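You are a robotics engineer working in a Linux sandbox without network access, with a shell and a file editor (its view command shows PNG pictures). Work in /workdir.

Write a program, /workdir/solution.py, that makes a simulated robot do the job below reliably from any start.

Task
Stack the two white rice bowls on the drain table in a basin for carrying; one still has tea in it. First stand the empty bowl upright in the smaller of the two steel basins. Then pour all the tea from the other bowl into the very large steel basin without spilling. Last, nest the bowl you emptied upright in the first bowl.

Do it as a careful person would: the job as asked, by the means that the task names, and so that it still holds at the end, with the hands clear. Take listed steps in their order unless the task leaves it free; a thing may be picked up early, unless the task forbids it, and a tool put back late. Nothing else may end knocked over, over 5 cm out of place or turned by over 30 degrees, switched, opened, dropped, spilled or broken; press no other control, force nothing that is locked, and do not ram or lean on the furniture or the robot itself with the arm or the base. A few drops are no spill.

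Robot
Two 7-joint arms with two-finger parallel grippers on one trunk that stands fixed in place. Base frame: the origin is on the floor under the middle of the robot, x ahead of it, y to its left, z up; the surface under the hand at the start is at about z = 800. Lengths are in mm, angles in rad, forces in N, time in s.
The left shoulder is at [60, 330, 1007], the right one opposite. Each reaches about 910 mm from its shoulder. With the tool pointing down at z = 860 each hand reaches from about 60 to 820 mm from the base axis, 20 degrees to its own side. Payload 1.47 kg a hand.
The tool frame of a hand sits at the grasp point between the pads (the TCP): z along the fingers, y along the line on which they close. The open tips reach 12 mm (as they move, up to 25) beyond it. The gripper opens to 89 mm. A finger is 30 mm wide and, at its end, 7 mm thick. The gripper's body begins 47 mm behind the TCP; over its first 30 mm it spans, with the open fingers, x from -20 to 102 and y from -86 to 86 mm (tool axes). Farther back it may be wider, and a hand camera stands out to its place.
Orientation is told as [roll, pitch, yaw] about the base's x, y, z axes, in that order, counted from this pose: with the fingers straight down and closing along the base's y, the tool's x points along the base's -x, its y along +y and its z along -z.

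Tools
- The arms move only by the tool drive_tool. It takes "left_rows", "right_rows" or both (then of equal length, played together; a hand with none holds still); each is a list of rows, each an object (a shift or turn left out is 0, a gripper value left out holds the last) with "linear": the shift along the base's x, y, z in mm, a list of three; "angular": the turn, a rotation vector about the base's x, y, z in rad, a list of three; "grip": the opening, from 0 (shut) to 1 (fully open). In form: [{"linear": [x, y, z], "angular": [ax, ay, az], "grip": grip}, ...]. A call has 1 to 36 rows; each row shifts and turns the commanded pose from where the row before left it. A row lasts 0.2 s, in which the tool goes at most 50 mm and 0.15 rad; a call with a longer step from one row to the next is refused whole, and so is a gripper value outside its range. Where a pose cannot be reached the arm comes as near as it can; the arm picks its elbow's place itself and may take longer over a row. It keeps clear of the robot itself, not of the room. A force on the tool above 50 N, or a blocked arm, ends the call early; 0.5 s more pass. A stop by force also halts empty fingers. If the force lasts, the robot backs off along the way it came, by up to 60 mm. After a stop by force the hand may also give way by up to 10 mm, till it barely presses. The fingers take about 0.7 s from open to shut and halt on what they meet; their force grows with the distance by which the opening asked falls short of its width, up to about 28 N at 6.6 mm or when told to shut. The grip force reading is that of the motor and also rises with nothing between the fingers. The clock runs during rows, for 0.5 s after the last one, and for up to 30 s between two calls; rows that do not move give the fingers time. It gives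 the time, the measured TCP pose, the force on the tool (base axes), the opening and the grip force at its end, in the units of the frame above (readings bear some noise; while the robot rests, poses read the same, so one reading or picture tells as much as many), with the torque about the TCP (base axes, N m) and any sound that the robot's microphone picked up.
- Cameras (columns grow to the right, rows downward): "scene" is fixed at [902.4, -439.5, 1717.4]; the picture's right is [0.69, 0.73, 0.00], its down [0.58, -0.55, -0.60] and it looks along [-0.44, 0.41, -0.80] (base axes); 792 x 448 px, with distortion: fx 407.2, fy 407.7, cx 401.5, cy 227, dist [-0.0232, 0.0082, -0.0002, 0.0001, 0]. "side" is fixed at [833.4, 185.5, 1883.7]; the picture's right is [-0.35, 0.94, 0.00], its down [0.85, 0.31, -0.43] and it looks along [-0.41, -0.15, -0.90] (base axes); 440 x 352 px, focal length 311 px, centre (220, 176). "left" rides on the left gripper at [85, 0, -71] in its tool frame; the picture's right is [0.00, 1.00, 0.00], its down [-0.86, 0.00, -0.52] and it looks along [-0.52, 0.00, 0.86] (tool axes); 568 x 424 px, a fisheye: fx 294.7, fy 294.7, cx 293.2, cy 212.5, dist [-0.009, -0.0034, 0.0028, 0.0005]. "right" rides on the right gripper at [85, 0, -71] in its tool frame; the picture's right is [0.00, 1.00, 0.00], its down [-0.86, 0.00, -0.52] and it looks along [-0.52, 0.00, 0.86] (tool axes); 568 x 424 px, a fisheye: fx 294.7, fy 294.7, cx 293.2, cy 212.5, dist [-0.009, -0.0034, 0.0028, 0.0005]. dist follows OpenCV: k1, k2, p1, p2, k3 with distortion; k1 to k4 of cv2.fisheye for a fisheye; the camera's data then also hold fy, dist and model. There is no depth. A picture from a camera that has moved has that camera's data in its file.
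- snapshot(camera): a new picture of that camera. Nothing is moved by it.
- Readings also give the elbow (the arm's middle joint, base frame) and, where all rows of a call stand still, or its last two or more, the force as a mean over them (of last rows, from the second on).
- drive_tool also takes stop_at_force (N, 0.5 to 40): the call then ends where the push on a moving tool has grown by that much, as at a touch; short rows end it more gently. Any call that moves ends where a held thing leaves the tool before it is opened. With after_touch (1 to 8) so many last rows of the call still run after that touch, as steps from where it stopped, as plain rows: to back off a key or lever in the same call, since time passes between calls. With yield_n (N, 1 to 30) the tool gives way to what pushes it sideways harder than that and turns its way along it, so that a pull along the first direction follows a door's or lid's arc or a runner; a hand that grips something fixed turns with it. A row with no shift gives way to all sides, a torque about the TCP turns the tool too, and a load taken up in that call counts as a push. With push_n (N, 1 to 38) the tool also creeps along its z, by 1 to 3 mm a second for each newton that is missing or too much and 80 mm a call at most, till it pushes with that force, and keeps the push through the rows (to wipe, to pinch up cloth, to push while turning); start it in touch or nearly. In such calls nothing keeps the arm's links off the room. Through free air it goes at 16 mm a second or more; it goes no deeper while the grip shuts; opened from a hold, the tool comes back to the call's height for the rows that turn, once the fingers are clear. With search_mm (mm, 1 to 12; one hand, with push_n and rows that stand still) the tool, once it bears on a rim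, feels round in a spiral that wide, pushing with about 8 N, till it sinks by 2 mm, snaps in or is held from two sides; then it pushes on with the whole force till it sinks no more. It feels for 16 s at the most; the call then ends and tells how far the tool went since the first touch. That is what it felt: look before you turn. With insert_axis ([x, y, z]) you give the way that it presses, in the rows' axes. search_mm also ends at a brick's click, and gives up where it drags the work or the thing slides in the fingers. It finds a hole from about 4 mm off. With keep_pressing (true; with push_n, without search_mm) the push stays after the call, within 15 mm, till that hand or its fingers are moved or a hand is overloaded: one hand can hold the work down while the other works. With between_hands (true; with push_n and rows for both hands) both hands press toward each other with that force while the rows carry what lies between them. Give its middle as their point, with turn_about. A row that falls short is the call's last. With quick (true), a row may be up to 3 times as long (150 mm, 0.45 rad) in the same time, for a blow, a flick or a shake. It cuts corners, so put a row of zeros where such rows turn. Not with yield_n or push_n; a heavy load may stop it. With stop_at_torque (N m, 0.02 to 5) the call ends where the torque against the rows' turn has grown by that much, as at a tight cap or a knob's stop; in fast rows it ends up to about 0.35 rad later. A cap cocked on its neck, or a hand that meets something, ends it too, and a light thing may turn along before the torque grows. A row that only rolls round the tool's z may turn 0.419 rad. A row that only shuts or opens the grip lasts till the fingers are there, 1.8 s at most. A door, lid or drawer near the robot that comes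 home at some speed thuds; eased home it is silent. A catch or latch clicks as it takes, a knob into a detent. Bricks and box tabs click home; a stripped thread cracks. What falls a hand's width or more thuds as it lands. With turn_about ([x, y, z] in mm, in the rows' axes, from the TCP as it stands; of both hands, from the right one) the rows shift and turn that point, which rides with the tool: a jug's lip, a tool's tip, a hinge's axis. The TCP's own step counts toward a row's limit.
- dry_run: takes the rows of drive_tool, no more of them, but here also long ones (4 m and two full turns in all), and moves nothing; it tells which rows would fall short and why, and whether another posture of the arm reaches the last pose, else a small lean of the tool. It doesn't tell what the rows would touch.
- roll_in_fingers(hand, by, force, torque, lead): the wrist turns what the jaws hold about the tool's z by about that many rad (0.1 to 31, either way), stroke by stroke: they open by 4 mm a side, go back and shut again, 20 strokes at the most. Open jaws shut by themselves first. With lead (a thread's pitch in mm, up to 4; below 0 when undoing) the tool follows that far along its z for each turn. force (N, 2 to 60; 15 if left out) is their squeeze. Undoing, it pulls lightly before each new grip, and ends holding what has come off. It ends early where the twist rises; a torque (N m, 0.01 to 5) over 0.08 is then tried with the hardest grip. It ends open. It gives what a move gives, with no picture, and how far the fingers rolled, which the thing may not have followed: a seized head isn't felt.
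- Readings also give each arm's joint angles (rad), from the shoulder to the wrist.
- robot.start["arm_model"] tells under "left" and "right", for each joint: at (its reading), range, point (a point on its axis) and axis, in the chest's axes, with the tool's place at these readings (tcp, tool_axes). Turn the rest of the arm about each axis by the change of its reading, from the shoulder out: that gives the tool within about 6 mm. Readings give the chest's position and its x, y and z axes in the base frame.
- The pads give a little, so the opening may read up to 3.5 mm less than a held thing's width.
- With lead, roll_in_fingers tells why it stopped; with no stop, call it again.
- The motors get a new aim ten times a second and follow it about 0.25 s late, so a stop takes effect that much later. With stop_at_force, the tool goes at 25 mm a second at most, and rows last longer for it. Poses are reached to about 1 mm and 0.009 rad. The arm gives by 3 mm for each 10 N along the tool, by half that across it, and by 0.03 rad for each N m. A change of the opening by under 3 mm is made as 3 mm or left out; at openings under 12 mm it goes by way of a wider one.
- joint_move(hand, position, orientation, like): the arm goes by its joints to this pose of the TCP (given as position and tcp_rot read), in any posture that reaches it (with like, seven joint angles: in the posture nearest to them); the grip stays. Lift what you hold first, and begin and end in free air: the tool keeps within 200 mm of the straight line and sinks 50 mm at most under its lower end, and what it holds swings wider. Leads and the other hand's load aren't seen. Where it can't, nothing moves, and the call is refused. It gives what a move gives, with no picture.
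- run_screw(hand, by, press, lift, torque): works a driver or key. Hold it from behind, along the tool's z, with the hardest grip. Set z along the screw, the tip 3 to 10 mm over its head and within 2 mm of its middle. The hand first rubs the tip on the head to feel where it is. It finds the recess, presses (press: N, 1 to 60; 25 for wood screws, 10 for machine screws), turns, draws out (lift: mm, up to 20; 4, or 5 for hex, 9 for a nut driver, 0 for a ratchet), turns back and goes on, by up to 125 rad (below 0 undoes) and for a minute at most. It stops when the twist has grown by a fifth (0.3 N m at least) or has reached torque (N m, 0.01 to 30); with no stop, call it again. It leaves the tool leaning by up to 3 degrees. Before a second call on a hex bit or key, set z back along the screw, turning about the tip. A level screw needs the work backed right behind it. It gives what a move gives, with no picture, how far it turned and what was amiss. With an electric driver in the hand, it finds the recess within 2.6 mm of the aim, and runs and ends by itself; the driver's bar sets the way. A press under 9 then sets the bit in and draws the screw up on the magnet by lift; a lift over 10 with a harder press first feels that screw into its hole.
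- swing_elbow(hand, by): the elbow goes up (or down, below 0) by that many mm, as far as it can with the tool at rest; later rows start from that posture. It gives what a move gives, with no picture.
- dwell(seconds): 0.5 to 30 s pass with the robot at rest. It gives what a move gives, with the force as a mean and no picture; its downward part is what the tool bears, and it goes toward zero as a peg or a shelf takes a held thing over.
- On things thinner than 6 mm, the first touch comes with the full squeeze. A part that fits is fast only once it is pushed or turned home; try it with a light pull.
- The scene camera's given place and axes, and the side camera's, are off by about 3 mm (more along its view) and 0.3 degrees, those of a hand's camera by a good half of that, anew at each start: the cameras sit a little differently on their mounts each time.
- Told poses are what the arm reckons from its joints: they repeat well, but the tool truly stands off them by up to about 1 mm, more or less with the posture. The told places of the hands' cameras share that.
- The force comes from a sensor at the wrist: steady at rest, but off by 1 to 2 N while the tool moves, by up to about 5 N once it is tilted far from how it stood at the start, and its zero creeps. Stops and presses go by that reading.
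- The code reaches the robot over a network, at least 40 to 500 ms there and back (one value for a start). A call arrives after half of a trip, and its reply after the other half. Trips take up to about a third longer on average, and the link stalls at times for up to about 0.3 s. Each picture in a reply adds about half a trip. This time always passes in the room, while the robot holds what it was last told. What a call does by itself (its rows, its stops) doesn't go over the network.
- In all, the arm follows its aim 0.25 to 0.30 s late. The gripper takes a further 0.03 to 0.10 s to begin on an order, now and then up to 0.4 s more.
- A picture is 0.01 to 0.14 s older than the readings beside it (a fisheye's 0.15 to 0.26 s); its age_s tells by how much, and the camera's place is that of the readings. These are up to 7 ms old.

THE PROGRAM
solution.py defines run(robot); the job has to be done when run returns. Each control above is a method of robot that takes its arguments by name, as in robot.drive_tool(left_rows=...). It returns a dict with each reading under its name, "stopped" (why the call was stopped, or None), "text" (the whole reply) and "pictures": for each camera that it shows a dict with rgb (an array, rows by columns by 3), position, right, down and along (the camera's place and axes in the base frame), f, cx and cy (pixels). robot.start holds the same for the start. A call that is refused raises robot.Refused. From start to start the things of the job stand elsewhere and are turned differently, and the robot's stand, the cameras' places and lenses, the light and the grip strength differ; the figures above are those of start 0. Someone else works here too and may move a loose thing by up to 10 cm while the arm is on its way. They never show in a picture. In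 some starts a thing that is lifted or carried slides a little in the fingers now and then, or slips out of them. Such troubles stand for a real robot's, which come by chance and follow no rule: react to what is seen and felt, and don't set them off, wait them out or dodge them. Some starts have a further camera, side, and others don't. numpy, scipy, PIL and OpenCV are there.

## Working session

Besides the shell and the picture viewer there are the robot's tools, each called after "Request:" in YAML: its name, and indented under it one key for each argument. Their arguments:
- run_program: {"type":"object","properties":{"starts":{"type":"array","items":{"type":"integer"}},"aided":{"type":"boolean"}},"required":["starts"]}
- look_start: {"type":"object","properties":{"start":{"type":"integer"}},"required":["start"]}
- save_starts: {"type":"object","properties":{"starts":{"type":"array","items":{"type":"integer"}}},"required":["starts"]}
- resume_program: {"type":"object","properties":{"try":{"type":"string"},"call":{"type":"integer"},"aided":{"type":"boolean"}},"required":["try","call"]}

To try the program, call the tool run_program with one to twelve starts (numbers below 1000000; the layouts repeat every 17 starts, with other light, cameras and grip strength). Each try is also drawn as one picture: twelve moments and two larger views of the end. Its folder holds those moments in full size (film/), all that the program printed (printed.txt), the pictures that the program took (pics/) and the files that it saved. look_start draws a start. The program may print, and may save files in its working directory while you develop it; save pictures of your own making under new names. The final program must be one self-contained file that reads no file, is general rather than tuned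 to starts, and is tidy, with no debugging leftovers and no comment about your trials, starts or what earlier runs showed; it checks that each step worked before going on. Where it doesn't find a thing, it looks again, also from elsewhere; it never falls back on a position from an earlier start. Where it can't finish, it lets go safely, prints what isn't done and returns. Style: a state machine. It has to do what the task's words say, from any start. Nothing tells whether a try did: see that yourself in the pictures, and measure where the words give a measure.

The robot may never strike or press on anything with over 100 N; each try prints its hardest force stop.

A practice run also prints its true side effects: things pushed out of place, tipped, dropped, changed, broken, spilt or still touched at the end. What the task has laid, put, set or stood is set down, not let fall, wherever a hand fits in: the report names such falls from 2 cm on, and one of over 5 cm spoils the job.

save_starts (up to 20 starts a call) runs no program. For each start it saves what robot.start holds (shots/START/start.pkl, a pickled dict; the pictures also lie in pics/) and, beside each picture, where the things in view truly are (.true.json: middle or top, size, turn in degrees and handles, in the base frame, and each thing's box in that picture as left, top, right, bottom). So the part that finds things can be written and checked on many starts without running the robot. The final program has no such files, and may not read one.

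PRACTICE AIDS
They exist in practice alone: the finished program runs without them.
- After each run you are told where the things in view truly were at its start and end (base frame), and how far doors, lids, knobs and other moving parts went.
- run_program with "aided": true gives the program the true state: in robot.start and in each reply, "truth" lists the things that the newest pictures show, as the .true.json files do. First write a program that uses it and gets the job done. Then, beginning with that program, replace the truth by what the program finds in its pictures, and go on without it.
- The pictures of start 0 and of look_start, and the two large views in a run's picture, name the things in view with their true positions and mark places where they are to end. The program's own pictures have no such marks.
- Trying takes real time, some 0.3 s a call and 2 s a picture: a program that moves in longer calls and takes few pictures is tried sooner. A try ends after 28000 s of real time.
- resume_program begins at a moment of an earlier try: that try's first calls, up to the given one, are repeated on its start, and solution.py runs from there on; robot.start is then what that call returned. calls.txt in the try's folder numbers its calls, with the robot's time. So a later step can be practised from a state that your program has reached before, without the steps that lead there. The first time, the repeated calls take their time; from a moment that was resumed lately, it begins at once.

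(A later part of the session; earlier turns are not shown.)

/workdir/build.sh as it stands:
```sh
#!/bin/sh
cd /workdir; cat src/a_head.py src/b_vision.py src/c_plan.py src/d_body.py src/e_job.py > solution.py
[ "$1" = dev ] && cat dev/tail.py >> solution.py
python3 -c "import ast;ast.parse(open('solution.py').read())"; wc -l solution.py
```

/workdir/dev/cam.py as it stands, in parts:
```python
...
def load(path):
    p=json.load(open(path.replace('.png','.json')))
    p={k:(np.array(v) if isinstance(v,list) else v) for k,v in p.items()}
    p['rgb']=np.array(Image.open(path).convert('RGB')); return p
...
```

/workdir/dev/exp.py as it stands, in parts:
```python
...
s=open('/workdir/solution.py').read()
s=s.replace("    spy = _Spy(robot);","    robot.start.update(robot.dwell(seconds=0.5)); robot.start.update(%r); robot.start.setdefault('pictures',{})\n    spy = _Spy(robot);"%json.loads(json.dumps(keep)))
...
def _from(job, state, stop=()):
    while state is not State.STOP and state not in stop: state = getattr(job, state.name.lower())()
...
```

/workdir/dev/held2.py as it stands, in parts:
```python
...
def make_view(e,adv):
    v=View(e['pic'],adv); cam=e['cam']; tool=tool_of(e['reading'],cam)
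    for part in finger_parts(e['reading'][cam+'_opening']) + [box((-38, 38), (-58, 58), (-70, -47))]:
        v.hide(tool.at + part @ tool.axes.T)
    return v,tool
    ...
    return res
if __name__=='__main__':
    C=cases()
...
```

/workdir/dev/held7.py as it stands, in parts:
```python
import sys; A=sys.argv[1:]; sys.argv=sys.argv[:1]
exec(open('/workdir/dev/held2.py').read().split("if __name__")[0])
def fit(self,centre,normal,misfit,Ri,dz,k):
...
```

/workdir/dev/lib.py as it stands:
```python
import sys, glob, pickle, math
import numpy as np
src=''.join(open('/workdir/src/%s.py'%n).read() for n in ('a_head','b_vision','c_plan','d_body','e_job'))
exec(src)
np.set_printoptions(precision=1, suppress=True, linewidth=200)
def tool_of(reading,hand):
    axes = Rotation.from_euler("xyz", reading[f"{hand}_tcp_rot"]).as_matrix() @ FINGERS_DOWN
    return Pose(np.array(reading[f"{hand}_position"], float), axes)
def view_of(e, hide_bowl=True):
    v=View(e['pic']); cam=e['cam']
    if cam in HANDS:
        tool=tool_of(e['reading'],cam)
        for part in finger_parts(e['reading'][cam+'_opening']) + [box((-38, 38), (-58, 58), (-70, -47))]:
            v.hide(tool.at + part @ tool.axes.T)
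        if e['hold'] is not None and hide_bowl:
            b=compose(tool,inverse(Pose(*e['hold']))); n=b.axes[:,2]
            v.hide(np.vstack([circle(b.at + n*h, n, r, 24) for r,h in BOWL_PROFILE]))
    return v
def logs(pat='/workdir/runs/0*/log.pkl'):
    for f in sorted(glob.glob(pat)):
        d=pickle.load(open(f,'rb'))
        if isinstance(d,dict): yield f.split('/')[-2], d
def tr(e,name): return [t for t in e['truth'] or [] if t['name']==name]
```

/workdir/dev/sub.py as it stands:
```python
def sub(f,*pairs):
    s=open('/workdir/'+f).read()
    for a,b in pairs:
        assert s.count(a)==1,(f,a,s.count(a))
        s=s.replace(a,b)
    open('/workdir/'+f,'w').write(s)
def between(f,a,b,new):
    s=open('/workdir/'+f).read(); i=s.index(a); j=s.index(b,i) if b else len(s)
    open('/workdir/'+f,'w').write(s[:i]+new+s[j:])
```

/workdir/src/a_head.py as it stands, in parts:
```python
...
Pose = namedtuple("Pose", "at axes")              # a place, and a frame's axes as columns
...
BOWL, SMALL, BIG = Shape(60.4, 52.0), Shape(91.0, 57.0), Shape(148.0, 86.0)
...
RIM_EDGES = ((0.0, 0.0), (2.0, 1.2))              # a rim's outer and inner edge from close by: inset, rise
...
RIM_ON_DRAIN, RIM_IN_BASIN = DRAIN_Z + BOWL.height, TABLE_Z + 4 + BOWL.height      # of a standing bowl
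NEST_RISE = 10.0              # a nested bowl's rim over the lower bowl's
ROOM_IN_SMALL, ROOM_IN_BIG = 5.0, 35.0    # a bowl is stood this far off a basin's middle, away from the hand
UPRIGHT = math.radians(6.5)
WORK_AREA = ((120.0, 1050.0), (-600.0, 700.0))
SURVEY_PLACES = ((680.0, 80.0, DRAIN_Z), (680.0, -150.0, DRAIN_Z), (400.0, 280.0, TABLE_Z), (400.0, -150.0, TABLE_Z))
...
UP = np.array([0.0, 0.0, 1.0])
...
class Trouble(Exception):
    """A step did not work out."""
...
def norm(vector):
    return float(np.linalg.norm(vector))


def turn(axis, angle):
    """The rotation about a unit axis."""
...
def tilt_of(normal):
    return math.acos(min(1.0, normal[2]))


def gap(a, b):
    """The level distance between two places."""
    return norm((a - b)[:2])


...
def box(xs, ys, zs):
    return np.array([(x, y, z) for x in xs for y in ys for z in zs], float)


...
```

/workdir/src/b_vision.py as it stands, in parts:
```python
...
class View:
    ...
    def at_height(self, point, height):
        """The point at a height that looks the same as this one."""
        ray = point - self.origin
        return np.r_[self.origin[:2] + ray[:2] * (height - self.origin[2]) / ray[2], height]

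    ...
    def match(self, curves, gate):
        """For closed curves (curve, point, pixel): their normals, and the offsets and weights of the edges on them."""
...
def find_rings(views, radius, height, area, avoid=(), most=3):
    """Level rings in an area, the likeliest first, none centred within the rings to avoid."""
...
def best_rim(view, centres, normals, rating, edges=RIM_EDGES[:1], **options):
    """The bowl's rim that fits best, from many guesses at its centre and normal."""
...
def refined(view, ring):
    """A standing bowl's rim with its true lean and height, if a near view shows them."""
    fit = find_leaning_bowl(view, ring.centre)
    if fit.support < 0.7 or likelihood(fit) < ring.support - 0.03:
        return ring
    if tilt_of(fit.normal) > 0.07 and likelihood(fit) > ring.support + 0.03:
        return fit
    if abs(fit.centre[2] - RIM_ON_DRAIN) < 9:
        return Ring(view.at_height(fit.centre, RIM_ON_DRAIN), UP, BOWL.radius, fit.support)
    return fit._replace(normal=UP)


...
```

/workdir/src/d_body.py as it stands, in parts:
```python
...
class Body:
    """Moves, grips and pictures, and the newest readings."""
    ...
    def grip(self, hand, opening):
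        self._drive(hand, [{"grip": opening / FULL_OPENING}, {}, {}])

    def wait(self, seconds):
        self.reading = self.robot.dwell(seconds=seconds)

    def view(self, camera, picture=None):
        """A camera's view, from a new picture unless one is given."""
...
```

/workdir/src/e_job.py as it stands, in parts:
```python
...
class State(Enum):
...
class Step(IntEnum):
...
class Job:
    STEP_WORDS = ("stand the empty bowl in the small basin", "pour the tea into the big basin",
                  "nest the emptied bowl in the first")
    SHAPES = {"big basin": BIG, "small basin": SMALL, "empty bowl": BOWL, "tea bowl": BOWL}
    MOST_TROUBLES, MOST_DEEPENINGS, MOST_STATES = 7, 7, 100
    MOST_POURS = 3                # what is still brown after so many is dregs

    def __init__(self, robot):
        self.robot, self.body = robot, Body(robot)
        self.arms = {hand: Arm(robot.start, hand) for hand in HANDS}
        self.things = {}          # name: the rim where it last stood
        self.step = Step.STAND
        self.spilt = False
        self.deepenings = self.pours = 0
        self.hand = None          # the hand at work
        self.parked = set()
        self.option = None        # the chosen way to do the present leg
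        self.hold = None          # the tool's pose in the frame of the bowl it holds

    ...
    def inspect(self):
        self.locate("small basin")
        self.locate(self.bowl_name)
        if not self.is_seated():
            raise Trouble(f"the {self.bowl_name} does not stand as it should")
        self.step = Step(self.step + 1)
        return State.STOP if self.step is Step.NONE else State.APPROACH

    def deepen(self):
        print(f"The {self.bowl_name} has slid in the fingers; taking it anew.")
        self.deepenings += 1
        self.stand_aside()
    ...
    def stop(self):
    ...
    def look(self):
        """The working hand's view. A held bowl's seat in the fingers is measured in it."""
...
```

```bash
cd /workdir && for s in 19 21 27 22 24 17; do echo == $s; awk '/^SET_DOWN/{n++} n>=2' runs/011_start$s/trace.txt | cut -c1-150 | sed 's/ b\[.*//; s/\["stopped in row \([0-9]*\).*/row\1/'; done
```

```text
== 19
SET_DOWN t=126 #53 right
      #55 true w[373, 198, 831]/0 s[370, 193, 829]/0 w[374, 199, 888]/0
    held tip [ 46.9   0.  -27.4] swing 0.4 wall 22.2 mid [375.2 197.6 888.5] tilt 0.3 s0.76 op 5.4 truedepth 27.0
    saw empty bowl 1 [375.1 196.9 858.2] tilt 0.0 s0.69
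      #57 drive_tool right 132.5 [364.3, 141.4, 882.6] F [0.2, -0.1, 0.3] op 5.4 row8
SHORTEN t=132 #57 right
      #59 drive_tool right 135.4 [363.2, 138.7, 897.9] F [0.1, 0.3, 0.1] op 16.7 []
SETTLE t=137 #60 right
      #63 drive_tool right 141.1 [363.3, 138.1, 881.8] F [0.3, 0.4, -0.3] op 5.4 row8
INSPECT t=146 #66 right
      #67 true w[372, 200, 831]/0 s[370, 193, 829]/0 w[371, 197, 843]/6
    saw small basin 1 [372.4 193.5 857. ] tilt 0.0 s0.82
    saw tea bowl 1 [373.6 198.9 869. ] tilt 6.0 s0.92
STOP t=146 #68 right
Done: the tea is in the big basin and the bowls are stacked in the small one.
== 21
SET_DOWN t=152 #54 right
      #56 true w[422, 110, 831]/0 s[418, 108, 829]/0 w[423, 109, 889]/1
    held tip [ 47.1   0.2 -26.7] swing 0.2 wall 21.9 mid [420.6 109.1 888.9] tilt 0.3 s0.64 op 5.6 truedepth 26.7
    saw empty bowl 1 [420.4 111.4 857.6] tilt 0.0 s0.66
      #58 drive_tool right 161.5 [402.5, 59.2, 876.2] F [0.2, 1.1, -1.4] op 5.6 row12
SHORTEN t=162 #58 right
      #60 drive_tool right 165.2 [401.3, 56.7, 888.9] F [0.0, -0.1, -0.7] op 17.2 []
SETTLE t=167 #61 right
      #64 drive_tool right 172.5 [401.3, 56.0, 882.3] F [0.5, 0.6, -1.0] op 5.2 row7
INSPECT t=179 #67 right
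      #68 true w[424, 110, 831]/0 s[418, 108, 829]/0 w[425, 107, 844]/6
    saw small basin 1 [415.7 107.8 857. ] tilt 0.0 s0.78
    saw tea bowl 1 [422.3 109.5 869.7] tilt 6.1 s0.92
STOP t=179 #69 right
Done: the tea is in the big basin and the bowls are stacked in the small one.
== 27
SET_DOWN t=131 #55 right
      #57 true w[433, 148, 831]/0 s[431, 149, 829]/0 w[433, 144, 891]/1
    held tip [ 49.2   0.1 -22.4] swing 1.6 wall 20.9 mid [433.4 144.7 888.3] tilt 0.0 s0.59 op 5.6 truedepth 25.1
    saw empty bowl 1 [434.4 143.4 856. ] tilt 0.0 s0.64
      #59 drive_tool right 138.4 [416.6, 88.2, 881.3] F [-1.6, 0.5, -2.4] op 5.6 row9
SHORTEN t=138 #59 right
      #61 drive_tool right 141.3 [415.4, 86.6, 892.2] F [-1.8, 1.2, -1.4] op 16.8 []
SETTLE t=143 #62 right
      #65 drive_tool right 147.4 [415.7, 86.8, 879.8] F [-1.4, 1.4, -1.9] op 5.3 row10
INSPECT t=153 #68 right
      #69 true w[436, 150, 831]/0 s[431, 149, 829]/0 w[437, 147, 844]/5
    saw small basin 1 [432.2 145.  857. ] tilt 0.0 s0.75
    saw tea bowl 1 [436.8 144.8 869.8] tilt 4.8 s0.92
STOP t=153 #70 right
Done: the tea is in the big basin and the bowls are stacked in the small one.
== 22
SET_DOWN t=130 #54 right
      #56 true w[496, 217, 831]/0 s[492, 212, 829]/0 w[497, 218, 887]/1
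    held tip [ 47.7  -0.2 -26.5] swing -0.2 wall 21.0 mid [497.9 217.4 887.5] tilt 0.1 s0.58 op 5.9 truedepth 26.0
    saw empty bowl 1 [497.2 218.2 857.2] tilt 0.0 s0.64
      #58 drive_tool right 136.8 [462.5, 174.7, 877.5] F [0.4, 0.4, -0.7] op 5.9 row11
SHORTEN t=137 #58 right
      #60 drive_tool right 139.9 [460.0, 172.0, 892.1] F [-0.2, -0.1, -0.2] op 17.2 []
SETTLE t=141 #61 right
      #64 drive_tool right 146.1 [460.3, 171.9, 877.9] F [0.0, 1.0, -0.6] op 5.9 row10
INSPECT t=151 #67 right
      #68 true w[485, 206, 831]/0 s[492, 212, 829]/0 w[485, 206, 840]/0
    saw small basin 1 [493.7 209.7 857. ] tilt 0.0 s0.76
    saw tea bowl 1 [486.9 205.5 867.3] tilt 0.0 s0.88
STOP t=151 #69 right
Done: the tea is in the big basin and the bowls are stacked in the small one.
== 24
SET_DOWN t=131 #54 right
      #56 true w[504, 151, 831]/0 s[500, 147, 829]/0 w[506, 152, 887]/1
    held tip [ 45.5  -0.1 -30.4] swing -0.1 wall 23.1 mid [503.5 150.8 888.6] tilt 0.3 s0.64 op 5.2 truedepth 28.8
    saw empty bowl 1 [504.3 152.7 856.6] tilt 0.0 s0.59
      #58 drive_tool right 138.3 [466.8, 112.2, 876.3] F [1.2, 0.7, -1.0] op 5.2 row11
SHORTEN t=138 #58 right
      #60 drive_tool right 141.9 [463.1, 108.6, 893.1] F [0.4, -0.3, -0.9] op 17.2 []
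SETTLE t=143 #61 right
      #64 drive_tool right 147.9 [463.6, 108.2, 881.7] F [0.6, 0.0, -2.0] op 5.2 row9
INSPECT t=153 #67 right
      #68 true w[508, 154, 831]/0 s[500, 147, 829]/0 w[508, 154, 840]/0
    saw small basin 1 [499.9 145.9 857. ] tilt 0.0 s0.72
    saw tea bowl 1 [506.4 153.4 867.8] tilt 0.0 s0.88
STOP t=153 #69 right
Done: the tea is in the big basin and the bowls are stacked in the small one.
== 17
SET_DOWN t=139 #54 right
      #56 true w[415, 325, 831]/0 s[406, 323, 829]/0 w[416, 325, 887]/0
    held tip [ 45.7   0.  -28.8] swing 0.5 wall 23.0 mid [415.3 324.7 887.7] tilt 0.2 s0.87 op 6.0 truedepth 28.1
    saw empty bowl 1 [415.4 325.1 856.2] tilt 0.0 s0.76
      #58 drive_tool right 146.2 [388.6, 276.5, 876.1] F [-0.1, -0.2, 1.5] op 6.0 row12
SHORTEN t=146 #58 right
      #60 drive_tool right 149.2 [386.6, 272.3, 890.2] F [-0.8, -1.0, 0.4] op 17.2 []
SETTLE t=151 #61 right
      #64 drive_tool right 155.6 [386.7, 272.8, 876.6] F [0.2, 0.2, -0.9] op 5.6 row10
INSPECT t=161 #67 right
      #68 true w[408, 313, 831]/0 s[406, 323, 829]/0 w[404, 307, 847]/12
    saw small basin 1 [403.2 322.3 857. ] tilt 0.0 s0.79
    saw tea bowl 1 [405.2 311.1 873.6] tilt 12.1 s0.86
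INSPECT: the tea bowl does not stand as it should
RECOVER t=161 #69 right
    saw big basin 3 [ 392.  -187.7  886. ] tilt 0.0 s0.81
    saw small basin 3 [405.2 323.1 857. ] tilt 0.0 s0.78
    saw tea bowl 3 [403.2 309.8 874.5] tilt 12.1 s0.83
APPROACH t=166 #75 right
    saw tea bowl 1 [405.  311.8 874.4] tilt 11.9 s0.84
GRASP t=173 #78 right
    saw tea bowl 1 [405.2 311.5 873.1] tilt 12.4 s0.86
      #81 drive_tool right 181.2 [378.9, 260.1, 897.7] F [-0.1, -0.6, 0.2] op 29.6 []
SETTLE t=183 #82 right
      #85 drive_tool right 188.2 [376.6, 256.8, 882.0] F [0.3, 0.0, -0.3] op 5.3 row9
INSPECT t=194 #88 right
      #89 true w[406, 312, 831]/0 s[406, 323, 829]/0 w[406, 312, 842]/1
    saw small basin 1 [405.6 323.6 857. ] tilt 0.0 s0.73
    saw tea bowl 1 [404.1 310.9 870.3] tilt 0.0 s0.90
STOP t=194 #90 right
Done: the tea is in the big basin and the bowls are stacked in the small one.
```

```bash
cd /workdir && cat dev/exp.py && cat > dev/tiltdir.py <<'EOF'
exec(open('/workdir/dev/lib.py').read())
for pat in ('010_*','011_*'):
  for run,d in logs('/workdir/runs/%s/log.pkl'%pat):
    S=d['states']
    for i,(n,name,st) in enumerate(S):
        if name=='inspect' and st['steps_done']==2 and i+1<len(S):
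            after=S[i+1][2]; r=after['things']['tea bowl']; az=st['option'][1]; nn=turn(UP,-az)@np.array(r[1])
            h=Pose(*map(np.array,st['option'][0]))
            e=[e for e in d['log'] if e['n']>n][0]; T=sorted(tr(e,'white rice bowl'),key=lambda t:t['centre'][2])
            e0=[e for e in d['log'] if e['n']<n][-1]; T0=sorted(tr(e0,'white rice bowl'),key=lambda t:t['centre'][2])
            calls=[l for l in open('/workdir/runs/%s/trace.txt'%run) if re.match(r'\s+#(%d|%d|%d|%d) drive'%(n-3,n-4,n-5,n-6),l)] if 0 else []
            print(run[4:],[s[1] for s in S[i-2:i]],'lean(out,side) deg',np.degrees(nn[:2]),'true',T[-1]['tilt'],T[-1]['centre'][2],'lower moved',(turn(UP,-az)@(np.array(T[0]['centre'])-T0[0]['centre']))[:2],'upper-lower before',(turn(UP,-az)@(np.array(T0[-1]['centre'])-T0[0]['centre']))[:2],'hand lean %.0f'%math.degrees(math.asin(h.axes[1,2])))
EOF
python3 dev/tiltdir.py
```

```text
# usage: exp.py run n  (body of the experiment on stdin) -> solution.py
import sys,pickle,subprocess,json
run,n=sys.argv[1],int(sys.argv[2])
d=pickle.load(open('/workdir/runs/%s/log.pkl'%run,'rb'))
st=[s for s in d['states'] if s[0]<=n][-1][2]
st['fixed']=[c for c in d['start']['pictures'] if c not in ('left','right')]
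subprocess.run(['/workdir/build.sh','dev'])
keep={k:d['start'][k] for k in ('arm_model','chest position','chest axes')}
s=open('/workdir/solution.py').read()
s=s.replace("    spy = _Spy(robot);","    robot.start.update(robot.dwell(seconds=0.5)); robot.start.update(%r); robot.start.setdefault('pictures',{})\n    spy = _Spy(robot);"%json.loads(json.dumps(keep)))
s+='''
def _from(job, state, stop=()):
    while state is not State.STOP and state not in stop: state = getattr(job, state.name.lower())()
def EXPERIMENT(job):
    _load(job, %r)
'''%st+''.join('    '+l for l in sys.stdin)
open('/workdir/solution.py','w').write(s)
start0 ['shorten', 'settle'] lean(out,side) deg [0. 0.] true 2 843.0 lower moved [-0.4 -1.4] upper-lower before [5.4 0.6] hand lean 0
start11 ['shorten', 'settle'] lean(out,side) deg [-7.3 -0.6] true 8 845.0 lower moved [0. 0.] upper-lower before [ 0.7 -1.3] hand lean -0
start11 ['grasp', 'settle'] lean(out,side) deg [0. 0.] true 0 840.0 lower moved [0. 0.] upper-lower before [4.4 2.6] hand lean 0
start14 ['shorten', 'settle'] lean(out,side) deg [0. 0.] true 3 842.0 lower moved [0. 0.] upper-lower before [-0.4  0.9] hand lean 0
start5 ['shorten', 'settle'] lean(out,side) deg [-9.7 -1.3] true 10 845.0 lower moved [-1.4  0.2] upper-lower before [-3.4  1.1] hand lean 0
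start5 ['grasp', 'settle'] lean(out,side) deg [0. 0.] true 0 840.0 lower moved [-0.6  0.8] upper-lower before [5.8 0.8] hand lean 0
start7 ['set_down', 'shorten'] lean(out,side) deg [0. 0.] true 0 840.0 lower moved [-6.4 -0.5] upper-lower before [1.5 1.4] hand lean -3
start9 ['set_down', 'shorten'] lean(out,side) deg [0. 0.] true 0 840.0 lower moved [-6.4  0.4] upper-lower before [0.8 0.6] hand lean 2
start17 ['shorten', 'settle'] lean(out,side) deg [-12.    1.2] true 12 847.0 lower moved [13.9 -0.4] upper-lower before [-0.5  0.9] hand lean 0
start17 ['grasp', 'settle'] lean(out,side) deg [0. 0.] true 1 842.0 lower moved [ 1.8 -1.3] upper-lower before [ 7.2 -0.7] hand lean 0
start18 ['to_seat', 'set_down'] lean(out,side) deg [0. 0.] true 3 841.0 lower moved [-0.  -1.4] upper-lower before [-0.7 -0.7] hand lean -0
start19 ['shorten', 'settle'] lean(out,side) deg [-6.  1.] true 6 843.0 lower moved [-1.8 -1.4] upper-lower before [-1.2  0.8] hand lean 0
start20 ['shorten', 'settle'] lean(out,side) deg [0. 0.] true 2 842.0 lower moved [-4.2 -0.4] upper-lower before [1.4 0.1] hand lean -1
start21 ['shorten', 'settle'] lean(out,side) deg [-4.5 -4.2] true 6 844.0 lower moved [-0.7  1.9] upper-lower before [0.6 1.3] hand lean 1
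start22 ['shorten', 'settle'] lean(out,side) deg [0. 0.] true 0 840.0 lower moved [15.5 -1.7] upper-lower before [-1.4  0.2] hand lean -1
start23 ['shorten', 'settle'] lean(out,side) deg [0. 0.] true 4 842.0 lower moved [-1.4  0.3] upper-lower before [-2.6 -1.5] hand lean -1
start24 ['shorten', 'settle'] lean(out,side) deg [0. 0.] true 0 840.0 lower moved [-4.9  0.9] upper-lower before [-2.1  0.8] hand lean -1
start25 ['shorten', 'settle'] lean(out,side) deg [0. 0.] true 2 842.0 lower moved [-5.  -0.2] upper-lower before [3.1 2.5] hand lean 6
start26 ['shorten', 'settle'] lean(out,side) deg [0. 0.] true 1 843.0 lower moved [-3.9  2.1] upper-lower before [0. 0.] hand lean -0
start27 ['shorten', 'settle'] lean(out,side) deg [-2.8 -3.9] true 5 844.0 lower moved [-2.8  2.2] upper-lower before [3.8 1.2] hand lean 1
start28 ['shorten', 'settle'] lean(out,side) deg [0. 0.] true 4 844.0 lower moved [-2.2 -0.4] upper-lower before [4.4 0.8] hand lean 2
```

```bash
cd /workdir && python3 - <<'EOF'
exec(open('dev/sub.py').read())
sub('src/a_head.py',
("UPRIGHT = math.radians(6.5)\n","LEVEL, UPRIGHT = math.radians(4), math.radians(8)         # a bowl's lean: what is aimed at, and what will do\n"))
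sub('src/b_vision.py',
("if tilt_of(fit.normal) > 0.07 and","if tilt_of(fit.normal) > LEVEL and"))
sub('src/e_job.py',
("    MOST_TROUBLES, MOST_DEEPENINGS, MOST_STATES = 7, 7, 100\n","    MOST_TROUBLES, MOST_DEEPENINGS, MOST_LEVELLINGS, MOST_STATES = 7, 7, 2, 100\n"),
("self.deepenings = self.pours = 0","self.deepenings = self.levellings = self.pours = 0"),
("""            raise Trouble(f"the {self.bowl_name} does not stand as it should")
""","""            raise Trouble(f"the {self.bowl_name} does not stand as it should")
        leans = tilt_of(self.things[self.bowl_name].normal) > LEVEL
        if leans and self.step is Step.NEST and self.levellings < self.MOST_LEVELLINGS:
            print("The upper bowl leans a little; seating it anew.")
            self.levellings += 1
            return State.APPROACH
"""))
EOF
grep -n "^[A-Z_]* t=" runs/011_start21/trace.txt | tr '\n' ';'; echo; sed -n 40,60p runs/011_start21/calls.txt | cut -c1-100
python3 dev/exp.py 011_start21 66 <<'EOF'
_from(job, State.INSPECT)
job.stop()
EOF
```

```text
2:SURVEY t=0 #0 None;4:APPROACH t=0 #0 None;7:GRASP t=21 #6 right;11:LIFT t=32 #10 right;14:TO_SEAT t=37 #12 right;18:SET_DOWN t=44 #15 right;23:INSPECT t=61 #22 right;27:APPROACH t=61 #24 right;30:GRASP t=71 #27 right;34:LIFT t=83 #31 right;37:TO_BIG t=88 #33 right;41:POUR t=101 #37 right;55:TO_SEAT t=145 #51 right;59:SET_DOWN t=152 #54 right;64:SHORTEN t=162 #58 right;66:SETTLE t=167 #61 right;68:INSPECT t=179 #67 right;72:STOP t=179 #69 right;
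40 106.7 s drive_tool
41 113.1 s drive_tool
42 113.5 s snapshot
43 120.7 s drive_tool
44 121.1 s snapshot
45 129.8 s drive_tool
46 130.2 s snapshot
47 134.2 s dwell
48 141.4 s drive_tool
49 141.9 s snapshot
50 145.3 s drive_tool
51 145.7 s snapshot
52 147.0 s dry_run
53 151.9 s drive_tool
54 152.4 s snapshot
55 155.4 s drive_tool
56 155.9 s snapshot
57 158.1 s drive_tool
58 161.5 s drive_tool
59 162.8 s drive_tool
60 165.2 s drive_tool
1339 solution.py
```

Request:
resume_program:
  try: "011_start21"
  call: 66
  aided: true

```text
start 21: the program ran to its end; ended at 201 s after 13 calls; force stops 0; side effects: none; picture: runs/012_start21/film.png
truly, at the start (base frame, mm): white rice bowl middle [631.0, -202.0, 795.0], turned 98.0 degrees; steel basin middle [418.0, 108.0, 829.0], turned 85.0 degrees; white rice bowl middle [747.0, 92.0, 795.0], turned -165.0 degrees; big steel basin middle [340.0, -190.0, 843.0], turned -90.0 degrees; bowl top [631.0, -202.0, 777.0], turned 98.0 degrees
truly, at the end (base frame, mm): white rice bowl middle [424.0, 109.0, 831.0], turned 94.0 degrees; steel basin middle [418.0, 108.0, 829.0], turned 85.0 degrees; white rice bowl middle [426.0, 106.0, 844.0], turned -128.0 degrees; big steel basin middle [340.0, -190.0, 843.0], turned -90.0 degrees; bowl top [424.0, 109.0, 813.0], turned 94.0 degrees; purple cloth middle [535.0, -379.0, 797.0], its own corners [[474.0, -307.0, 801.0], [471.0, -313.0, 804.0], [470.0, -315.0, 807.0], [482.0, -307.0, 810.0]], 25% lying open
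While stopping: the bowl did not touch down at the height of its seat
```

```bash
cd /workdir && python3 dev/exp.py 011_start21 67 <<'EOF'
_from(job, State.INSPECT)
job.stop()
EOF
```

```text
1339 solution.py
```

Request:
resume_program:
  try: "011_start21"
  call: 67
  aided: true

```text
start 21: the program ran to its end; ended at 219 s after 20 calls; force stops 0; side effects: none; picture: runs/013_start21/film.png
truly, at the start (base frame, mm): white rice bowl middle [631.0, -202.0, 795.0], turned 98.0 degrees; steel basin middle [418.0, 108.0, 829.0], turned 85.0 degrees; white rice bowl middle [747.0, 92.0, 795.0], turned -165.0 degrees; big steel basin middle [340.0, -190.0, 843.0], turned -90.0 degrees; bowl top [631.0, -202.0, 777.0], turned 98.0 degrees
truly, at the end (base frame, mm): white rice bowl middle [424.0, 112.0, 831.0], turned 101.0 degrees; steel basin middle [418.0, 108.0, 829.0], turned 85.0 degrees; white rice bowl middle [424.0, 112.0, 840.0], turned -124.0 degrees; big steel basin middle [340.0, -190.0, 843.0], turned -90.0 degrees; bowl top [424.0, 112.0, 813.0], turned 101.0 degrees
The upper bowl leans a little; seating it anew.
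```

```bash
cd /workdir && cat > dev/t.sh <<'EOF'
#!/bin/sh
d=${1:-$(ls -dt /workdir/runs/* | head -1)}
cut -c1-170 $d/trace.txt | sed 's/ b\[.*//; s/\["stopped in row \([0-9]*\).*/row\1/'
EOF
chmod +x dev/t.sh; dev/t.sh
```

```text
true w[424, 110, 831]/0 s[418, 108, 829]/0 w[425, 107, 844]/6
INSPECT t=180 #0 right
    saw small basin 1 [416.1 107.6 857. ] tilt 0.0 s0.81
    saw tea bowl 1 [422.1 109.4 870.1] tilt 6.2 s0.92
The upper bowl leans a little; seating it anew.
APPROACH t=180 #2 right
    saw tea bowl 1 [422.  110.1 869.7] tilt 6.2 s0.87
GRASP t=186 #5 right
    saw tea bowl 1 [422.3 111.9 869.7] tilt 7.4 s0.72
      #8 drive_tool right 195.9 [380.9, 66.4, 886.3] F [0.4, 1.0, -1.1] op 30.0 []
SETTLE t=198 #9 right
      #12 drive_tool right 203.9 [381.9, 64.0, 881.1] F [0.0, 1.1, -2.0] op 5.6 row9
INSPECT t=210 #15 right
      #16 true w[424, 112, 831]/0 s[418, 108, 829]/0 w[424, 112, 840]/0
    saw small basin 1 [416.  106.6 857. ] tilt 0.0 s0.75
    saw tea bowl 1 [421.4 112.6 866.5] tilt 0.0 s0.85
STOP t=210 #17 right
```

```bash
cd /workdir && python3 dev/exp.py 011_start21 50 <<'EOF'
job.step = Step.NEST
job.look()
job.body.grip(job.hand, 25); job.body.wait(1); job.body.grip(job.hand, 0)
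job.survey = lambda: State.TO_SEAT
job.run()
EOF
```

```text
1339 solution.py
```

Request:
resume_program:
  try: "011_start21"
  call: 50
  aided: true

```text
start 21: the program ran to its end; ended at 183 s after 21 calls; force stops 0; side effects: none; picture: runs/014_start21/film.png
truly, at the start (base frame, mm): white rice bowl middle [631.0, -202.0, 795.0], turned 98.0 degrees; steel basin middle [418.0, 108.0, 829.0], turned 85.0 degrees; white rice bowl middle [747.0, 92.0, 795.0], turned -165.0 degrees; big steel basin middle [340.0, -190.0, 843.0], turned -90.0 degrees; bowl top [631.0, -202.0, 777.0], turned 98.0 degrees
truly, at the end (base frame, mm): white rice bowl middle [422.0, 110.0, 831.0], turned 96.0 degrees; steel basin middle [418.0, 108.0, 829.0], turned 85.0 degrees; white rice bowl middle [372.0, -218.0, 831.0], turned -64.0 degrees; big steel basin middle [340.0, -190.0, 843.0], turned -90.0 degrees; bowl top [422.0, 110.0, 813.0], turned 96.0 degrees
TO_SEAT: the tea bowl slipped out of the fingers | Done: the tea is in the big basin and the bowls are stacked in the small one.
```

```bash
cd /workdir && dev/t.sh
```

```text
true w[422, 110, 831]/0 s[418, 108, 829]/0 w[353, -202, 938]/0
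    held tip [ 49.6   0.3 -24.3] swing 0.6 wall 21.1 mid [ 349.3 -202.1  936.3] tilt 1.0 s0.67 op 5.6 truedepth 26.1
TO_SEAT t=154 #4 right
TO_SEAT: the tea bowl slipped out of the fingers
RECOVER t=160 #6 right
      #9 true w[422, 110, 831]/0 s[418, 108, 829]/0 w[372, -218, 831]/0
    saw big basin 3 [ 338.9 -188.3  886. ] tilt 0.0 s0.75
    saw small basin 3 [416.7 108.  857. ] tilt 0.0 s0.71
    saw tea bowl 3 None
    saw big basin 3 [ 326.9 -193.3  886. ] tilt 0.0 s0.61
    saw small basin 3 [417.9 110.1 857. ] tilt 0.0 s0.75
    saw tea bowl 3 [421.5 111.6 859.9] tilt 0.0 s0.96
INSPECT t=171 #16 right
    saw small basin 1 [418.6 110.9 857. ] tilt 0.0 s0.78
    saw tea bowl 1 [421.5 111.6 859.9] tilt 0.0 s0.96
STOP t=171 #18 right
Done: the tea is in the big basin and the bowls are stacked in the small one.
```

```bash
cd /workdir && cat > dev/zstat.py <<'EOF'
import sys; A=sys.argv[1:]; sys.argv=sys.argv[:1]
exec(open('/workdir/dev/held2.py').read().split("if __name__")[0])
def lean2(view, centre, edges):
    leans = np.arange(-0.28, 0.29, 0.07)
    normals = box(leans, leans, (1,)); normals /= np.linalg.norm(normals, axis=1)[:, None]
    shifts = np.arange(-8, 9, 2.0)
    centres = np.array([view.at_height(centre + shift, centre[2] + rise) for shift in box(shifts, shifts, (0,)) for rise in (-6, 0, 6, 12)])
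    return best_rim(view, np.repeat(centres, len(normals), 0), np.tile(normals, (len(centres), 1)), likelihood, edges)
C=[]
for pat in ('010_*','011_*','013_*','014_*'):
  for run,d in logs('/workdir/runs/%s/log.pkl'%pat):
    S=d['states']
    for i,(n,name,st) in enumerate(S):
        if name in('inspect',):
            e=[e for e in d['log'] if e['n']>n][0]; C.append((run,e,st['advance'][e['cam']]))
def w(c):
    run,e,adv=c; v,tool=make_view(e,adv)
    T=[t for t in tr(e,'white rice bowl') if gap(np.array(t['centre']),np.array(tr(e,'steel basin')[0]['centre']))<50]; t=max(T,key=lambda t:t['centre'][2]); c0=np.array(t['centre'])+UP*25
    s='%s n%d true z %.0f tilt %d adv %.1f |'%(run,len(T),c0[2],t['tilt'],adv); r=[]
    for edges in (RIM_EDGES[:1],RIM_EDGES):
        g=lean2(v,c0,edges); s+=' dz %.1f tilt %.1f s%.2f |'%(g.centre[2]-c0[2],math.degrees(tilt_of(g.normal)),g.support); r+=[g.centre[2]-c0[2],math.degrees(tilt_of(g.normal))-t['tilt']]
    return s,r
with mp.Pool(2) as p: R=p.map(w,C)
for s,_ in R: print(s)
a=np.array([r for _,r in R]); print(a.mean(0),a.std(0),a.min(0),a.max(0))
EOF
OMP_NUM_THREADS=1 python3 dev/zstat.py
```

```text
010_start0 n1 true z 856 tilt 0 adv -1.4 | dz 0.8 tilt 0.3 s0.90 | dz 2.1 tilt 0.3 s0.72 |
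010_start0 n2 true z 868 tilt 2 adv 0.1 | dz 1.0 tilt 2.0 s0.92 | dz 2.8 tilt 2.6 s0.78 |
010_start11 n1 true z 856 tilt 0 adv 0.7 | dz 1.4 tilt 0.4 s0.87 | dz 2.7 tilt 0.4 s0.71 |
010_start11 n2 true z 870 tilt 8 adv -2.4 | dz 2.9 tilt 7.3 s0.90 | dz 4.5 tilt 8.1 s0.75 |
010_start11 n2 true z 865 tilt 0 adv 0.7 | dz 3.1 tilt 0.4 s0.84 | dz 3.5 tilt 2.2 s0.70 |
010_start14 n1 true z 856 tilt 0 adv 0.5 | dz 0.6 tilt 0.5 s0.87 | dz 2.2 tilt 0.2 s0.69 |
010_start14 n2 true z 867 tilt 3 adv 0.7 | dz 1.4 tilt 2.3 s0.85 | dz 3.1 tilt 2.8 s0.70 |
010_start5 n1 true z 856 tilt 0 adv -0.6 | dz 0.3 tilt 0.3 s0.92 | dz 1.6 tilt 0.1 s0.75 |
010_start5 n2 true z 870 tilt 10 adv -0.1 | dz 0.1 tilt 9.8 s0.88 | dz 1.4 tilt 10.1 s0.75 |
010_start5 n2 true z 865 tilt 0 adv -0.1 | dz 1.0 tilt 0.2 s0.86 | dz 3.9 tilt 0.4 s0.71 |
010_start7 n1 true z 856 tilt 0 adv -3.0 | dz -0.2 tilt 0.6 s0.90 | dz 1.8 tilt 0.3 s0.71 |
010_start7 n2 true z 865 tilt 0 adv -4.1 | dz 1.6 tilt 0.5 s0.86 | dz 4.2 tilt 1.4 s0.72 |
010_start9 n1 true z 856 tilt 0 adv 0.5 | dz 0.6 tilt 0.2 s0.89 | dz 1.8 tilt 0.4 s0.75 |
010_start9 n2 true z 865 tilt 0 adv 0.4 | dz 2.2 tilt 0.3 s0.85 | dz 5.0 tilt 0.7 s0.71 |
011_start17 n1 true z 856 tilt 0 adv -0.9 | dz 0.8 tilt 1.2 s0.87 | dz 3.3 tilt 2.0 s0.68 |
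011_start17 n2 true z 872 tilt 12 adv -2.7 | dz 0.9 tilt 12.1 s0.85 | dz 2.0 tilt 12.4 s0.80 |
011_start17 n2 true z 867 tilt 1 adv -2.7 | dz 3.9 tilt 0.9 s0.89 | dz 5.6 tilt 1.4 s0.75 |
011_start18 n1 true z 856 tilt 0 adv 2.7 | dz 1.9 tilt 0.0 s0.85 | dz 3.4 tilt 0.5 s0.67 |
011_start18 n2 true z 866 tilt 3 adv 2.6 | dz 4.3 tilt 2.7 s0.89 | dz 7.5 tilt 2.4 s0.72 |
011_start19 n1 true z 856 tilt 0 adv -0.0 | dz 2.2 tilt 0.2 s0.94 | dz 3.8 tilt 0.4 s0.76 |
011_start19 n2 true z 868 tilt 6 adv 1.3 | dz 1.4 tilt 6.1 s0.92 | dz 3.3 tilt 6.7 s0.77 |
011_start20 n1 true z 856 tilt 0 adv -3.6 | dz 3.0 tilt 0.1 s0.93 | dz 4.4 tilt 0.4 s0.75 |
011_start20 n2 true z 867 tilt 2 adv -1.9 | dz 2.4 tilt 2.1 s0.87 | dz 4.1 tilt 2.4 s0.74 |
011_start21 n1 true z 856 tilt 0 adv 3.8 | dz 1.8 tilt 0.4 s0.93 | dz 3.2 tilt 0.2 s0.77 |
011_start21 n2 true z 869 tilt 6 adv 5.0 | dz 0.6 tilt 6.2 s0.92 | dz 1.9 tilt 6.5 s0.79 |
011_start22 n1 true z 856 tilt 0 adv 7.0 | dz 2.0 tilt 0.4 s0.89 | dz 3.2 tilt 0.1 s0.73 |
011_start22 n2 true z 865 tilt 0 adv 6.7 | dz 3.1 tilt 0.2 s0.89 | dz 5.0 tilt 1.6 s0.72 |
011_start23 n1 true z 856 tilt 0 adv 5.4 | dz -0.4 tilt 0.4 s0.96 | dz 1.3 tilt 0.4 s0.70 |
011_start23 n2 true z 867 tilt 4 adv 3.7 | dz 1.7 tilt 3.2 s0.92 | dz 2.8 tilt 3.5 s0.77 |
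011_start24 n1 true z 856 tilt 0 adv -1.4 | dz 0.0 tilt 0.4 s0.90 | dz 1.2 tilt 0.5 s0.73 |
011_start24 n2 true z 865 tilt 0 adv -1.8 | dz 2.4 tilt 0.2 s0.87 | dz 4.2 tilt 0.8 s0.72 |
011_start25 n1 true z 856 tilt 0 adv 0.4 | dz 1.8 tilt 0.5 s0.90 | dz 3.0 tilt 0.1 s0.76 |
011_start25 n2 true z 867 tilt 2 adv 0.7 | dz 1.0 tilt 1.9 s0.86 | dz 2.6 tilt 2.4 s0.73 |
011_start26 n1 true z 856 tilt 0 adv 5.3 | dz 0.4 tilt 0.4 s0.85 | dz 1.5 tilt 0.3 s0.69 |
011_start26 n2 true z 868 tilt 1 adv 5.0 | dz 0.0 tilt 1.1 s0.87 | dz 1.3 tilt 1.4 s0.73 |
011_start27 n1 true z 856 tilt 0 adv -2.0 | dz 0.0 tilt 0.5 s0.90 | dz 1.7 tilt 0.2 s0.73 |
011_start27 n2 true z 869 tilt 5 adv -1.5 | dz 0.6 tilt 4.8 s0.91 | dz 2.4 tilt 5.3 s0.77 |
011_start28 n1 true z 856 tilt 0 adv 3.5 | dz -0.2 tilt 0.3 s0.91 | dz 1.5 tilt 0.4 s0.70 |
011_start28 n2 true z 869 tilt 4 adv 0.3 | dz 2.6 tilt 3.3 s0.91 | dz 5.5 tilt 4.3 s0.73 |
013_start21 n2 true z 869 tilt 6 adv 5.0 | dz 1.1 tilt 6.2 s0.92 | dz 2.4 tilt 6.5 s0.78 |
013_start21 n2 true z 865 tilt 0 adv 5.0 | dz 1.9 tilt 0.1 s0.84 | dz 3.7 tilt 0.5 s0.70 |
014_start21 n1 true z 856 tilt 0 adv 5.0 | dz 4.0 tilt 0.5 s0.96 | dz 8.5 tilt 0.3 s0.73 |
[1.5 0.2 3.2 0.5] [1.2 0.4 1.6 0.5] [-0.4 -0.8  1.2 -0.6] [4.3 1.2 8.5 2.2]
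```

```bash
cd /workdir && cat > dev/falsepos.py <<'EOF'
exec(open('/workdir/dev/lib.py').read())
import json, multiprocessing as mp
def w(n):
    st=pickle.load(open('/workdir/shots/%d/start.pkl'%n,'rb'))
    class R: start=st
    b=Body(R); views=[b.view(c,p) for c,p in st['pictures'].items() if c!='left']
    T=[t for f in glob.glob('/workdir/shots/%d/pics/*.true.json'%n) for t in (lambda j: j if isinstance(j,list) else j.get('things',j))(json.load(open(f)))]
    B=[np.array(t.get('centre',t.get('middle'))) for t in T if t['name']=='white rice bowl']
    out=[]
    for h in (RIM_ON_DRAIN,RIM_IN_BASIN,RIM_IN_BASIN+NEST_RISE):
        for r in find_rings(views,BOWL.radius,h,WORK_AREA,(),5):
            d=min(gap(r.centre,c) for c in B)
            out.append((n,h,round(r.support,2),round(d),r.centre[:2].round().tolist()))
    return out
with mp.Pool(2) as p: R=sum(p.map(w,range(37)),[])
print('false',sorted([r for r in R if r[3]>45],key=lambda r:-r[2])[:12])
print('true, wrong height',sorted([r[:4] for r in R if r[3]<=45 and r[1]>830],key=lambda r:-r[2])[:8])
print('true',sorted([r[:4] for r in R if r[3]<=45 and r[1]<830],key=lambda r:r[2])[:8])
EOF
time OMP_NUM_THREADS=1 python3 dev/falsepos.py
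```

```text
false [(2, 820.0, 0.64, 379, [368.0, 185.0]), (3, 820.0, 0.64, 276, [386.0, 217.0]), (18, 820.0, 0.63, 524, [424.0, 461.0]), (4, 820.0, 0.61, 332, [415.0, 100.0]), (5, 820.0, 0.61, 301, [488.0, 203.0]), (13, 820.0, 0.61, 295, [383.0, 136.0]), (15, 820.0, 0.61, 403, [372.0, 219.0]), (21, 820.0, 0.61, 331, [416.0, 105.0]), (16, 820.0, 0.6, 406, [413.0, 328.0]), (19, 820.0, 0.6, 375, [370.0, 182.0]), (29, 820.0, 0.6, 462, [381.0, 400.0]), (30, 820.0, 0.6, 293, [391.0, 148.0])]
true, wrong height [(7, 856.0, 0.89, 14), (7, 866.0, 0.87, 19), (8, 856.0, 0.87, 11), (8, 866.0, 0.86, 15), (31, 856.0, 0.86, 23), (34, 856.0, 0.86, 7), (31, 866.0, 0.85, 31), (34, 866.0, 0.85, 10)]
true [(14, 820.0, 0.57, 2), (25, 820.0, 0.57, 7), (15, 820.0, 0.61, 5), (9, 820.0, 0.62, 1), (16, 820.0, 0.62, 4), (27, 820.0, 0.62, 2), (13, 820.0, 0.64, 2), (5, 820.0, 0.65, 4)]
real	0m31.086s
user	0m50.840s
sys	0m5.943s
```

```bash
cd /workdir && cat dev/loc.py; sed -i 's/print(.false.,sorted(\[r for r in R if r\[3\]>45\]/print("false",sorted([r for r in R if r[3]>45 and not r[5]]/; s/r.centre\[:2\].round().tolist()))/r.centre[:2].round().tolist(),min(gap(r.centre,np.array(t.get("centre",t.get("middle")))) for t in T if t["name"]=="steel basin")<40))/' dev/falsepos.py && OMP_NUM_THREADS=1 python3 dev/falsepos.py | head -1
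```

```text
exec(open('/workdir/dev/lib.py').read())
rng=np.random.default_rng(0)
res={}
for run,d in logs(*sys.argv[1:]):
    for e in d['log']:
        if e['cam'] not in HANDS: continue
        if e['hold'] is not None:
            b=compose(tool_of(e['reading'],e['cam']),inverse(Pose(*e['hold'])))
            if tilt_of(b.axes[:,2])>0.2: continue
            here=b.at
        else: here=np.array(e['pic']['position'])
        v=None
        for name,shape,k in (('steel basin',SMALL,'s'),('big steel basin',BIG,'b')):
            for t in tr(e,name):
                c=np.array(t['centre'],float)
                if gap(here,c)>110: continue
                v=v or view_of(e)
                rs=find_rings([v],shape.radius,TABLE_Z+shape.height,around(c+rng.uniform(-70,70,3),150))
                good=[r for r in rs if gap(r.centre,c)<8]; bad=[r for r in rs if gap(r.centre,c)>=8]
                res.setdefault((k,e['hold'] is not None),[]).append((round(max([r.support for r in good],default=0),2),round(max([r.support for r in bad],default=0),2),round(gap(good[0].centre,c),1) if good else -1,run[4:],e['n']))
for k,a in res.items():
    print(k,len(a),'worst',sorted(a)[:5],'\n   false',sorted(x[1] for x in a)[-4:],'err',sorted(x[2] for x in a)[-4:],'median',np.median([x[0] for x in a]))
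false [(17, 866.0, 0.49, 744, [121.0, 288.0], False), (29, 866.0, 0.48, 50, [636.0, -52.0], False), (15, 856.0, 0.46, 648, [130.0, 288.0], False), (16, 820.0, 0.45, 638, [127.0, 333.0], False), (5, 820.0, 0.44, 682, [124.0, 317.0], False), (35, 820.0, 0.44, 582, [122.0, -265.0], False), (21, 820.0, 0.43, 664, [118.0, 304.0], False), (36, 820.0, 0.43, 631, [120.0, 243.0], False), (0, 856.0, 0.42, 554, [146.0, -347.0], False), (4, 866.0, 0.42, 359, [388.0, 76.0], False), (5, 820.0, 0.42, 592, [122.0, -297.0], False), (22, 820.0, 0.42, 646, [129.0, 234.0], False)]
```

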